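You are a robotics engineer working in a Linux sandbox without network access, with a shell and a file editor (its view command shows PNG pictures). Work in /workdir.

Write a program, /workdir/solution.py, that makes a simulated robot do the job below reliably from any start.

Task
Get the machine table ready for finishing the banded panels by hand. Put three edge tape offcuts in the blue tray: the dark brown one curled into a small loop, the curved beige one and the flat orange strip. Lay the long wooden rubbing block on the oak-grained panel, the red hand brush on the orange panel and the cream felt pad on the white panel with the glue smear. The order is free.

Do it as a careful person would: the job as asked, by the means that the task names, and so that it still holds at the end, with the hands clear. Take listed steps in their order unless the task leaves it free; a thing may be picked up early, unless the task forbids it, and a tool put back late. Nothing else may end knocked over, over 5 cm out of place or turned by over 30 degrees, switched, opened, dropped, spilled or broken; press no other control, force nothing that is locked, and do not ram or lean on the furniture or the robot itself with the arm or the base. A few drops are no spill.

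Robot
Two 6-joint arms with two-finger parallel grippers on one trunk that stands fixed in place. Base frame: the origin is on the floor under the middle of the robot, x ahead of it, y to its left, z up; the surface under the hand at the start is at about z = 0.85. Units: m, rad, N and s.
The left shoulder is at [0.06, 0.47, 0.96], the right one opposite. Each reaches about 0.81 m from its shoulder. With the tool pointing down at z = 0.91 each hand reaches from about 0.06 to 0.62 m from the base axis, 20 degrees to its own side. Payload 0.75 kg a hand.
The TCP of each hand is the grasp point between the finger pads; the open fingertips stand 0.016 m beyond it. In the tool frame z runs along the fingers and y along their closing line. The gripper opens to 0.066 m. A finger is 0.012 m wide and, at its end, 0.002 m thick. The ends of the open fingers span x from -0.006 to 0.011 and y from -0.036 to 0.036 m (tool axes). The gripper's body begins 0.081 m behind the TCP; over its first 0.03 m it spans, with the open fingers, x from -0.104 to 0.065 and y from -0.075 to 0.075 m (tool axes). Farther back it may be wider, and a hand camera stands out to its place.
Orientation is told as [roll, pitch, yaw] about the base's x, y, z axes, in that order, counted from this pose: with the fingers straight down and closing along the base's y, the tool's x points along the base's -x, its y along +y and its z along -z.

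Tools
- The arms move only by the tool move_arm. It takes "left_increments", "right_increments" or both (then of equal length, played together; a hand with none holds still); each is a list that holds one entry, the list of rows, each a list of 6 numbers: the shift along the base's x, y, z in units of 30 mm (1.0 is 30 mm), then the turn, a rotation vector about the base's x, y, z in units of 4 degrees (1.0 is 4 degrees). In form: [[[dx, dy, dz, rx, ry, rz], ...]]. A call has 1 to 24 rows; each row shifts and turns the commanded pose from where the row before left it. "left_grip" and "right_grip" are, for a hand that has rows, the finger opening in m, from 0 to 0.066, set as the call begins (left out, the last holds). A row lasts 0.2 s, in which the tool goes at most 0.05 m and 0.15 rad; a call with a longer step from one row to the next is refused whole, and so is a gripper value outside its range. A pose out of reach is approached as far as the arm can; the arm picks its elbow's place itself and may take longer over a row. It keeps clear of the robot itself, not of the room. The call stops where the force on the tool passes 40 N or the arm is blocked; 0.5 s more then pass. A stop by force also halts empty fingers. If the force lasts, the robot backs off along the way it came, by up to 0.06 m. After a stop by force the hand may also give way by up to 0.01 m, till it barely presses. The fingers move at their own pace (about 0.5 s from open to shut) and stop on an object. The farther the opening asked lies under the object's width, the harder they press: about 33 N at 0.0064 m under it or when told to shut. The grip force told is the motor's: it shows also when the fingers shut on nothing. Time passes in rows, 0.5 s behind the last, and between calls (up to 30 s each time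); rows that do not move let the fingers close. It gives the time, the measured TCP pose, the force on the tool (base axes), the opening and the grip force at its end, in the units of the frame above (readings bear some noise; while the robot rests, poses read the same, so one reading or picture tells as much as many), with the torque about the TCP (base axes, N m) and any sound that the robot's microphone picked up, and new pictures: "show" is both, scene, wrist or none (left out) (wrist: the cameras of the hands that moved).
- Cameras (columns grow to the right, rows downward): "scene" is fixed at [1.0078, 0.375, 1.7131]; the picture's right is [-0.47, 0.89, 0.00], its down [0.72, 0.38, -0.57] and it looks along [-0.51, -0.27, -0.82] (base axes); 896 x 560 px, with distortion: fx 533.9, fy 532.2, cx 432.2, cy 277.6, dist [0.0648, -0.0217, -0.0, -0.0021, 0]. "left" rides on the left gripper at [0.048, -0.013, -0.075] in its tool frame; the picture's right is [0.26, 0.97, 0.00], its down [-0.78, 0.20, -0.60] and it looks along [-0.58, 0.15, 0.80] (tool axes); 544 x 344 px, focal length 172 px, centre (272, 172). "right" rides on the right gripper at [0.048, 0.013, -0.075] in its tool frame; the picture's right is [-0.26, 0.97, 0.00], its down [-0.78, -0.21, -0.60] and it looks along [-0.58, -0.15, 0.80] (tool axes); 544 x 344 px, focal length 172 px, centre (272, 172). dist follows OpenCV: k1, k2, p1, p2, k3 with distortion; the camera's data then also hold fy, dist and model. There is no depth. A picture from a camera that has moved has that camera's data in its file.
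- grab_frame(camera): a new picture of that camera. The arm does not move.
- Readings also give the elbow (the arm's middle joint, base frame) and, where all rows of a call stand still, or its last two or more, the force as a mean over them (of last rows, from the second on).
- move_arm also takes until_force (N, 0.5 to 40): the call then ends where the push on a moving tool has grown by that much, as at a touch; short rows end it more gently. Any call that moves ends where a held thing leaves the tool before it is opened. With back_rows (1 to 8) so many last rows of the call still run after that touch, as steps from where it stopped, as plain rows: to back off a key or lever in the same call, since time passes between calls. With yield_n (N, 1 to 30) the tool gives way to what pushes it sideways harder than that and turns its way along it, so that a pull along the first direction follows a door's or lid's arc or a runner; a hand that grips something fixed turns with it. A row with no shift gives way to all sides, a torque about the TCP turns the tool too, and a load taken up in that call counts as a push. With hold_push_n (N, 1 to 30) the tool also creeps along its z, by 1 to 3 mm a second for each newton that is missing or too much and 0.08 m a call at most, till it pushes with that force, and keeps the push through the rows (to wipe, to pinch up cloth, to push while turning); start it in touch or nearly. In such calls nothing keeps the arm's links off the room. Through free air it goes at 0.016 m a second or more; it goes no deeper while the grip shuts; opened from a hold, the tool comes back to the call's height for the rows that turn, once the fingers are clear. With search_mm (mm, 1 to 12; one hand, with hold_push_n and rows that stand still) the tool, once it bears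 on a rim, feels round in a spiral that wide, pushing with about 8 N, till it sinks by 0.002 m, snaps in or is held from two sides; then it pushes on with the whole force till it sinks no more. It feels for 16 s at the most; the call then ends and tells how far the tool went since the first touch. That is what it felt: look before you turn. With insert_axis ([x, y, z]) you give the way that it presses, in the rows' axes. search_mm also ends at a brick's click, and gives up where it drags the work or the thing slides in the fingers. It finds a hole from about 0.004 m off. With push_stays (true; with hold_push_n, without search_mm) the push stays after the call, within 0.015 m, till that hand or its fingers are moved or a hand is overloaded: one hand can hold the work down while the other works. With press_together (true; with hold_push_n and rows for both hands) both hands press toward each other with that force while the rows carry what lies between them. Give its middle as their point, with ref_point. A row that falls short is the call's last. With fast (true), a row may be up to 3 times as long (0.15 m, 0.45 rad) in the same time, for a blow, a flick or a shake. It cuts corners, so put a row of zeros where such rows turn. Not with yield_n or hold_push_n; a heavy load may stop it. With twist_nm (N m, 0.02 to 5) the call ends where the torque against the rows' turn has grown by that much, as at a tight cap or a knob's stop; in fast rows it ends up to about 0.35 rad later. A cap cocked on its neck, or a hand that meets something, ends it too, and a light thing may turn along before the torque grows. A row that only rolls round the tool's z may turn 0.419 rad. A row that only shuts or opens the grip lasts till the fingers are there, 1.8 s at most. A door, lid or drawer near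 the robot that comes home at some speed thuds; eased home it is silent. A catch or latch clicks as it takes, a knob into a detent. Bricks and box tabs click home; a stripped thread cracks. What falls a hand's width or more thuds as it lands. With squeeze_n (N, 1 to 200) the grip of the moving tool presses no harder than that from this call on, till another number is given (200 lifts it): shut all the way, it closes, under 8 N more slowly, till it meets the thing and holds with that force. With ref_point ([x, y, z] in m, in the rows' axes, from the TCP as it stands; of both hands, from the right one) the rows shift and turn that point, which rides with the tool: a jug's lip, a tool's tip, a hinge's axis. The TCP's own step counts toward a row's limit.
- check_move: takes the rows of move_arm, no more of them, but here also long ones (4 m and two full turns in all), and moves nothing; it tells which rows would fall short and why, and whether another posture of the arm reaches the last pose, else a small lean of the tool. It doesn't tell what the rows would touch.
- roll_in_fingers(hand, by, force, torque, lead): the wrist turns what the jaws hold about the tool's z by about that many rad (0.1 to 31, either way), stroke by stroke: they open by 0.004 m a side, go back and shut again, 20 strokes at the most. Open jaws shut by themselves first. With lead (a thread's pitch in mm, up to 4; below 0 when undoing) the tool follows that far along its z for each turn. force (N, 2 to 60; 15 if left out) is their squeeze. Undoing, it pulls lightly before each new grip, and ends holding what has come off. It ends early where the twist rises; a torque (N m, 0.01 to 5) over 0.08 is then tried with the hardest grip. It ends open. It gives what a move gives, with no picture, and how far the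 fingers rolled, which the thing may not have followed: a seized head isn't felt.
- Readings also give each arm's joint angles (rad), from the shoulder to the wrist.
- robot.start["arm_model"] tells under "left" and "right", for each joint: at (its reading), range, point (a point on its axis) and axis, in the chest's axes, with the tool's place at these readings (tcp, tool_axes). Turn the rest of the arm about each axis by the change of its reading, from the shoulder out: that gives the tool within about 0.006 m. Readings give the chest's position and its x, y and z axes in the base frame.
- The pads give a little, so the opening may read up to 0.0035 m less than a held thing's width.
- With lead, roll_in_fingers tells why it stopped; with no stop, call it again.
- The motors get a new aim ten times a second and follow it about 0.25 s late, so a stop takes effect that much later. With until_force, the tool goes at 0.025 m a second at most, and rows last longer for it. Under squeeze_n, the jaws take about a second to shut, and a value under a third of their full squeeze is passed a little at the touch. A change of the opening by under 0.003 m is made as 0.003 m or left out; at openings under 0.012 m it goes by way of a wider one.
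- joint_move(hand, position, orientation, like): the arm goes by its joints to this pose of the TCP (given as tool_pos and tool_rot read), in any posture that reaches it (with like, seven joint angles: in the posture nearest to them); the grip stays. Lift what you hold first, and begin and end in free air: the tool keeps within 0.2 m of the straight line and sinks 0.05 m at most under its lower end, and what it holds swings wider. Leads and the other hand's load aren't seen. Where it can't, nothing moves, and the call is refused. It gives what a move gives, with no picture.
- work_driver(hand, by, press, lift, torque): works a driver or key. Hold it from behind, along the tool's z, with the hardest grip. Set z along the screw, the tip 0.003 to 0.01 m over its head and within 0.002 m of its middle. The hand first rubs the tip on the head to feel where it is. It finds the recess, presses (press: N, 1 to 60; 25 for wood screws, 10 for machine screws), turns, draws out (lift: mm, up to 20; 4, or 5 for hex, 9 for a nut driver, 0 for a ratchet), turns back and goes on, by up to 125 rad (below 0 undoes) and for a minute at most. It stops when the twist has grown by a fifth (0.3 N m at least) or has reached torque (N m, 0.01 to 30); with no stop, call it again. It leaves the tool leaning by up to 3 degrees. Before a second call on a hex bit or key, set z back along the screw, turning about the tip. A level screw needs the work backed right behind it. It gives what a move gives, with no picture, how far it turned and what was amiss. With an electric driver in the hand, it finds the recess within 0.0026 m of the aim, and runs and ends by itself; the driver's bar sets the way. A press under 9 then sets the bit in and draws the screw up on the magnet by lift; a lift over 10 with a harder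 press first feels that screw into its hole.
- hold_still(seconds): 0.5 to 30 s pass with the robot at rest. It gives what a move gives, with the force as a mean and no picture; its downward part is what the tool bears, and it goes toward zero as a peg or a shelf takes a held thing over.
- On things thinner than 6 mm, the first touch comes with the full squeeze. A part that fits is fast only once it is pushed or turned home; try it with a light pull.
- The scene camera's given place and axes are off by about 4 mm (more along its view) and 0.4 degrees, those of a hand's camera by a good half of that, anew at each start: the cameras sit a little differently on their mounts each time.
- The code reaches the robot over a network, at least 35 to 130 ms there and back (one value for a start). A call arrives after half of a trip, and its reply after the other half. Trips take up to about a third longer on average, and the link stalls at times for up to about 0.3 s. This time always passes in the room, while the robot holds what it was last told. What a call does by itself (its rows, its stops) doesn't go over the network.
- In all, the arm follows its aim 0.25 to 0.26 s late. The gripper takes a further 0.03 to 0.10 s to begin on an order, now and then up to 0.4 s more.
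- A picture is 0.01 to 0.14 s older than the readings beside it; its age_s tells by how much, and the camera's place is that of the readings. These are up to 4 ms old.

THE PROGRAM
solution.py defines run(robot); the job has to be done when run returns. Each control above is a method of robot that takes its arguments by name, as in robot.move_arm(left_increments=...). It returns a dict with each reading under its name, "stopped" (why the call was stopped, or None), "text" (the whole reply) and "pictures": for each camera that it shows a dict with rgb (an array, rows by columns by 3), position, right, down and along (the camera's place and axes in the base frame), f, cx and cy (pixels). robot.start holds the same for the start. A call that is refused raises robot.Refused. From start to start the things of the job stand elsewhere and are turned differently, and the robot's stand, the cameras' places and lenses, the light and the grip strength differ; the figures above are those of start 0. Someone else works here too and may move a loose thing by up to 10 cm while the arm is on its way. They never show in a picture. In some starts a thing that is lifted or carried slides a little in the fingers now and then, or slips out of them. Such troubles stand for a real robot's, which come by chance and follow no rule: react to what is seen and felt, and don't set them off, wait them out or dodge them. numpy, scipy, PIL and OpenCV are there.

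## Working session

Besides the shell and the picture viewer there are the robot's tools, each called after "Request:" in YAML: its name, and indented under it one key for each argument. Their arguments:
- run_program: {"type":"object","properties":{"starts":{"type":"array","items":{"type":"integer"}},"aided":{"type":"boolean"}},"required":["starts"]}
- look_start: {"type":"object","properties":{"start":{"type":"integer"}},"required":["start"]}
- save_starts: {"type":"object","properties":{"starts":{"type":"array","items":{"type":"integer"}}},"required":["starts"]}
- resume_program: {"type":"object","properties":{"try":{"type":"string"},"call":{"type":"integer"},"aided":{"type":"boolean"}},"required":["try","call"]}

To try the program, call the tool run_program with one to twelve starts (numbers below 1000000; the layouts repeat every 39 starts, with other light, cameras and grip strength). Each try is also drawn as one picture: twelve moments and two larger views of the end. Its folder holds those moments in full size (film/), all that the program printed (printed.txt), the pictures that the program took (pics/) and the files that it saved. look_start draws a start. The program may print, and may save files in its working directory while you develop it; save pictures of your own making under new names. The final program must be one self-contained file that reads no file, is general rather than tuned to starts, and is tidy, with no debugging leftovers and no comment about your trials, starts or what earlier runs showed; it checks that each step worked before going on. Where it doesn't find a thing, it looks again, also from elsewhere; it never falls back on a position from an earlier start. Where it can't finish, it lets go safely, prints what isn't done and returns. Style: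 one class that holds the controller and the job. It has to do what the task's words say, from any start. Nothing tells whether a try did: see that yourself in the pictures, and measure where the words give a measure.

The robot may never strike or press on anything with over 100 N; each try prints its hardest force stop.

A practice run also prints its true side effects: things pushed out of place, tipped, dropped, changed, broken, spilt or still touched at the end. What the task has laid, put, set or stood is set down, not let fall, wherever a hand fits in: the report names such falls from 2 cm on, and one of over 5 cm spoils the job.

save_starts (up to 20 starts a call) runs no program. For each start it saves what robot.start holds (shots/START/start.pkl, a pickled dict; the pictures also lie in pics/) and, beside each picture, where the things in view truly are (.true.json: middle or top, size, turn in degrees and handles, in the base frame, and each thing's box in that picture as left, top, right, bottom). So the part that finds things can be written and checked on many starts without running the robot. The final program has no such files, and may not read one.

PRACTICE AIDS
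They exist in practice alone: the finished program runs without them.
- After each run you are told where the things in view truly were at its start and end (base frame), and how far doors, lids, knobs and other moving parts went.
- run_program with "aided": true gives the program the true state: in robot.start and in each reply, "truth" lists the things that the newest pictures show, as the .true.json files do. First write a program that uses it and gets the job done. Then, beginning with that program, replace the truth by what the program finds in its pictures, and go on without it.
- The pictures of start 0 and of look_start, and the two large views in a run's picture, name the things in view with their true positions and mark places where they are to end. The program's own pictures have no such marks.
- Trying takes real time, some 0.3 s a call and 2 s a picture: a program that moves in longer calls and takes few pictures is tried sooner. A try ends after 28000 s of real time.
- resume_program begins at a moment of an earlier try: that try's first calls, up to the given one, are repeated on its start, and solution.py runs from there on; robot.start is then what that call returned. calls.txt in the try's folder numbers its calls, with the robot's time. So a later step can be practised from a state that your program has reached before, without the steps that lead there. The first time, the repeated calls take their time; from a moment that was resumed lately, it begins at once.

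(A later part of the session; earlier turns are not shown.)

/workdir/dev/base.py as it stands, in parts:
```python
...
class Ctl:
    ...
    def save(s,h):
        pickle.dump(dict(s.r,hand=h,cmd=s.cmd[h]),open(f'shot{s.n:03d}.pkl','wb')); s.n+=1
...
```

View /workdir/view/end045.png

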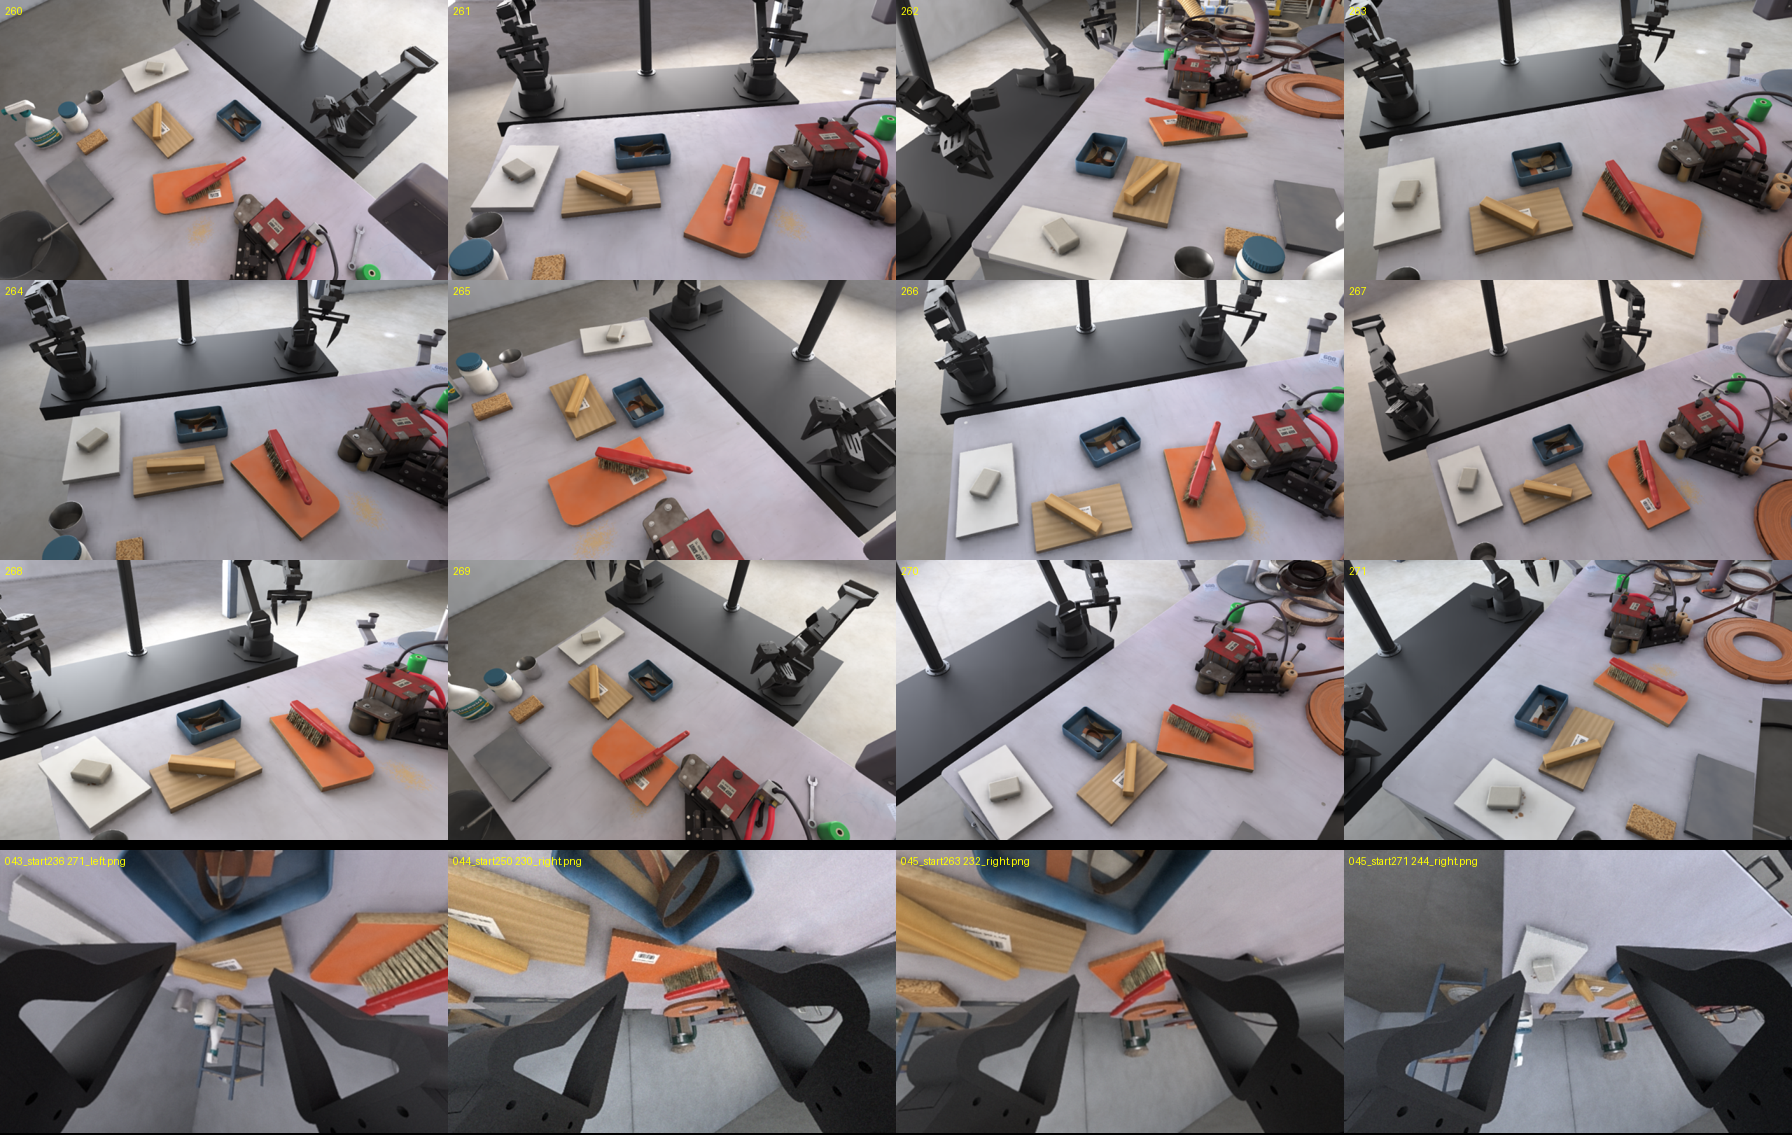

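```bash
cd /workdir; python - <<'E'
from PIL import Image, ImageDraw
import glob, numpy as np, cv2
out=Image.new('RGB',(4*420,360))
for i,d in enumerate(['043_start236','044_start250','045_start263','045_start271']):
    im=Image.open(sorted(glob.glob(f'runs/{d}/film/*.png'))[-1]).convert('RGB'); a=np.array(im).astype(int)
    m=np.uint8((a[...,2]>a[...,0]+30)&(a[...,1]>a[...,0]+12)&(a[...,2]<150))
    m=cv2.morphologyEx(m,cv2.MORPH_CLOSE,np.ones((9,9)))
    n,l,st,c=cv2.connectedComponentsWithStats(m); k=1+st[1:,4].argmax(); x,y=c[k]
    t=Image.fromarray(np.uint8(255*(a/255)**.7)).crop((int(x-70),int(y-60),int(x+70),int(y+60))).resize((420,360),Image.LANCZOS)
    ImageDraw.Draw(t).text((5,5),d,fill='red'); out.paste(t,(i*420,0))
out.save('view/trays045.png')
E
cmp solution.py dev/final_043.py && echo same; grep -n "#" solution.py | grep -iv "^[0-9]*:# ---\|    # ---" | grep -i "start\|run \|tri\(al\|ed\)\|debug"
```

```text
same
801:    costs += wariness(frames, tried) + 0.3 * (1 + frames[:, 0, 0])  # the camera should face the table
957:        self.tried = []  # where the tool was sent to take a thing, and where things would not go down
```

View /workdir/view/trays045.png

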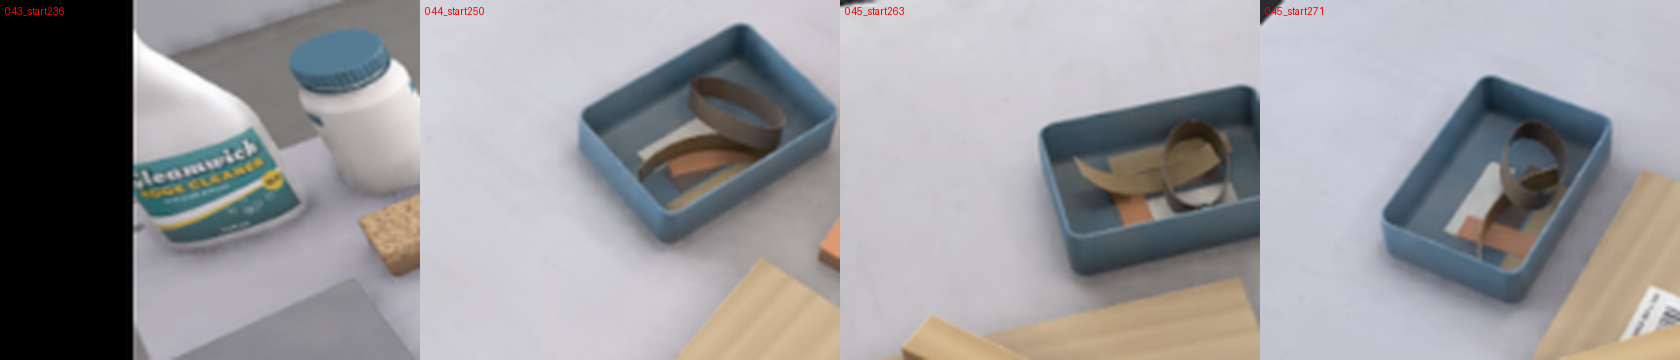

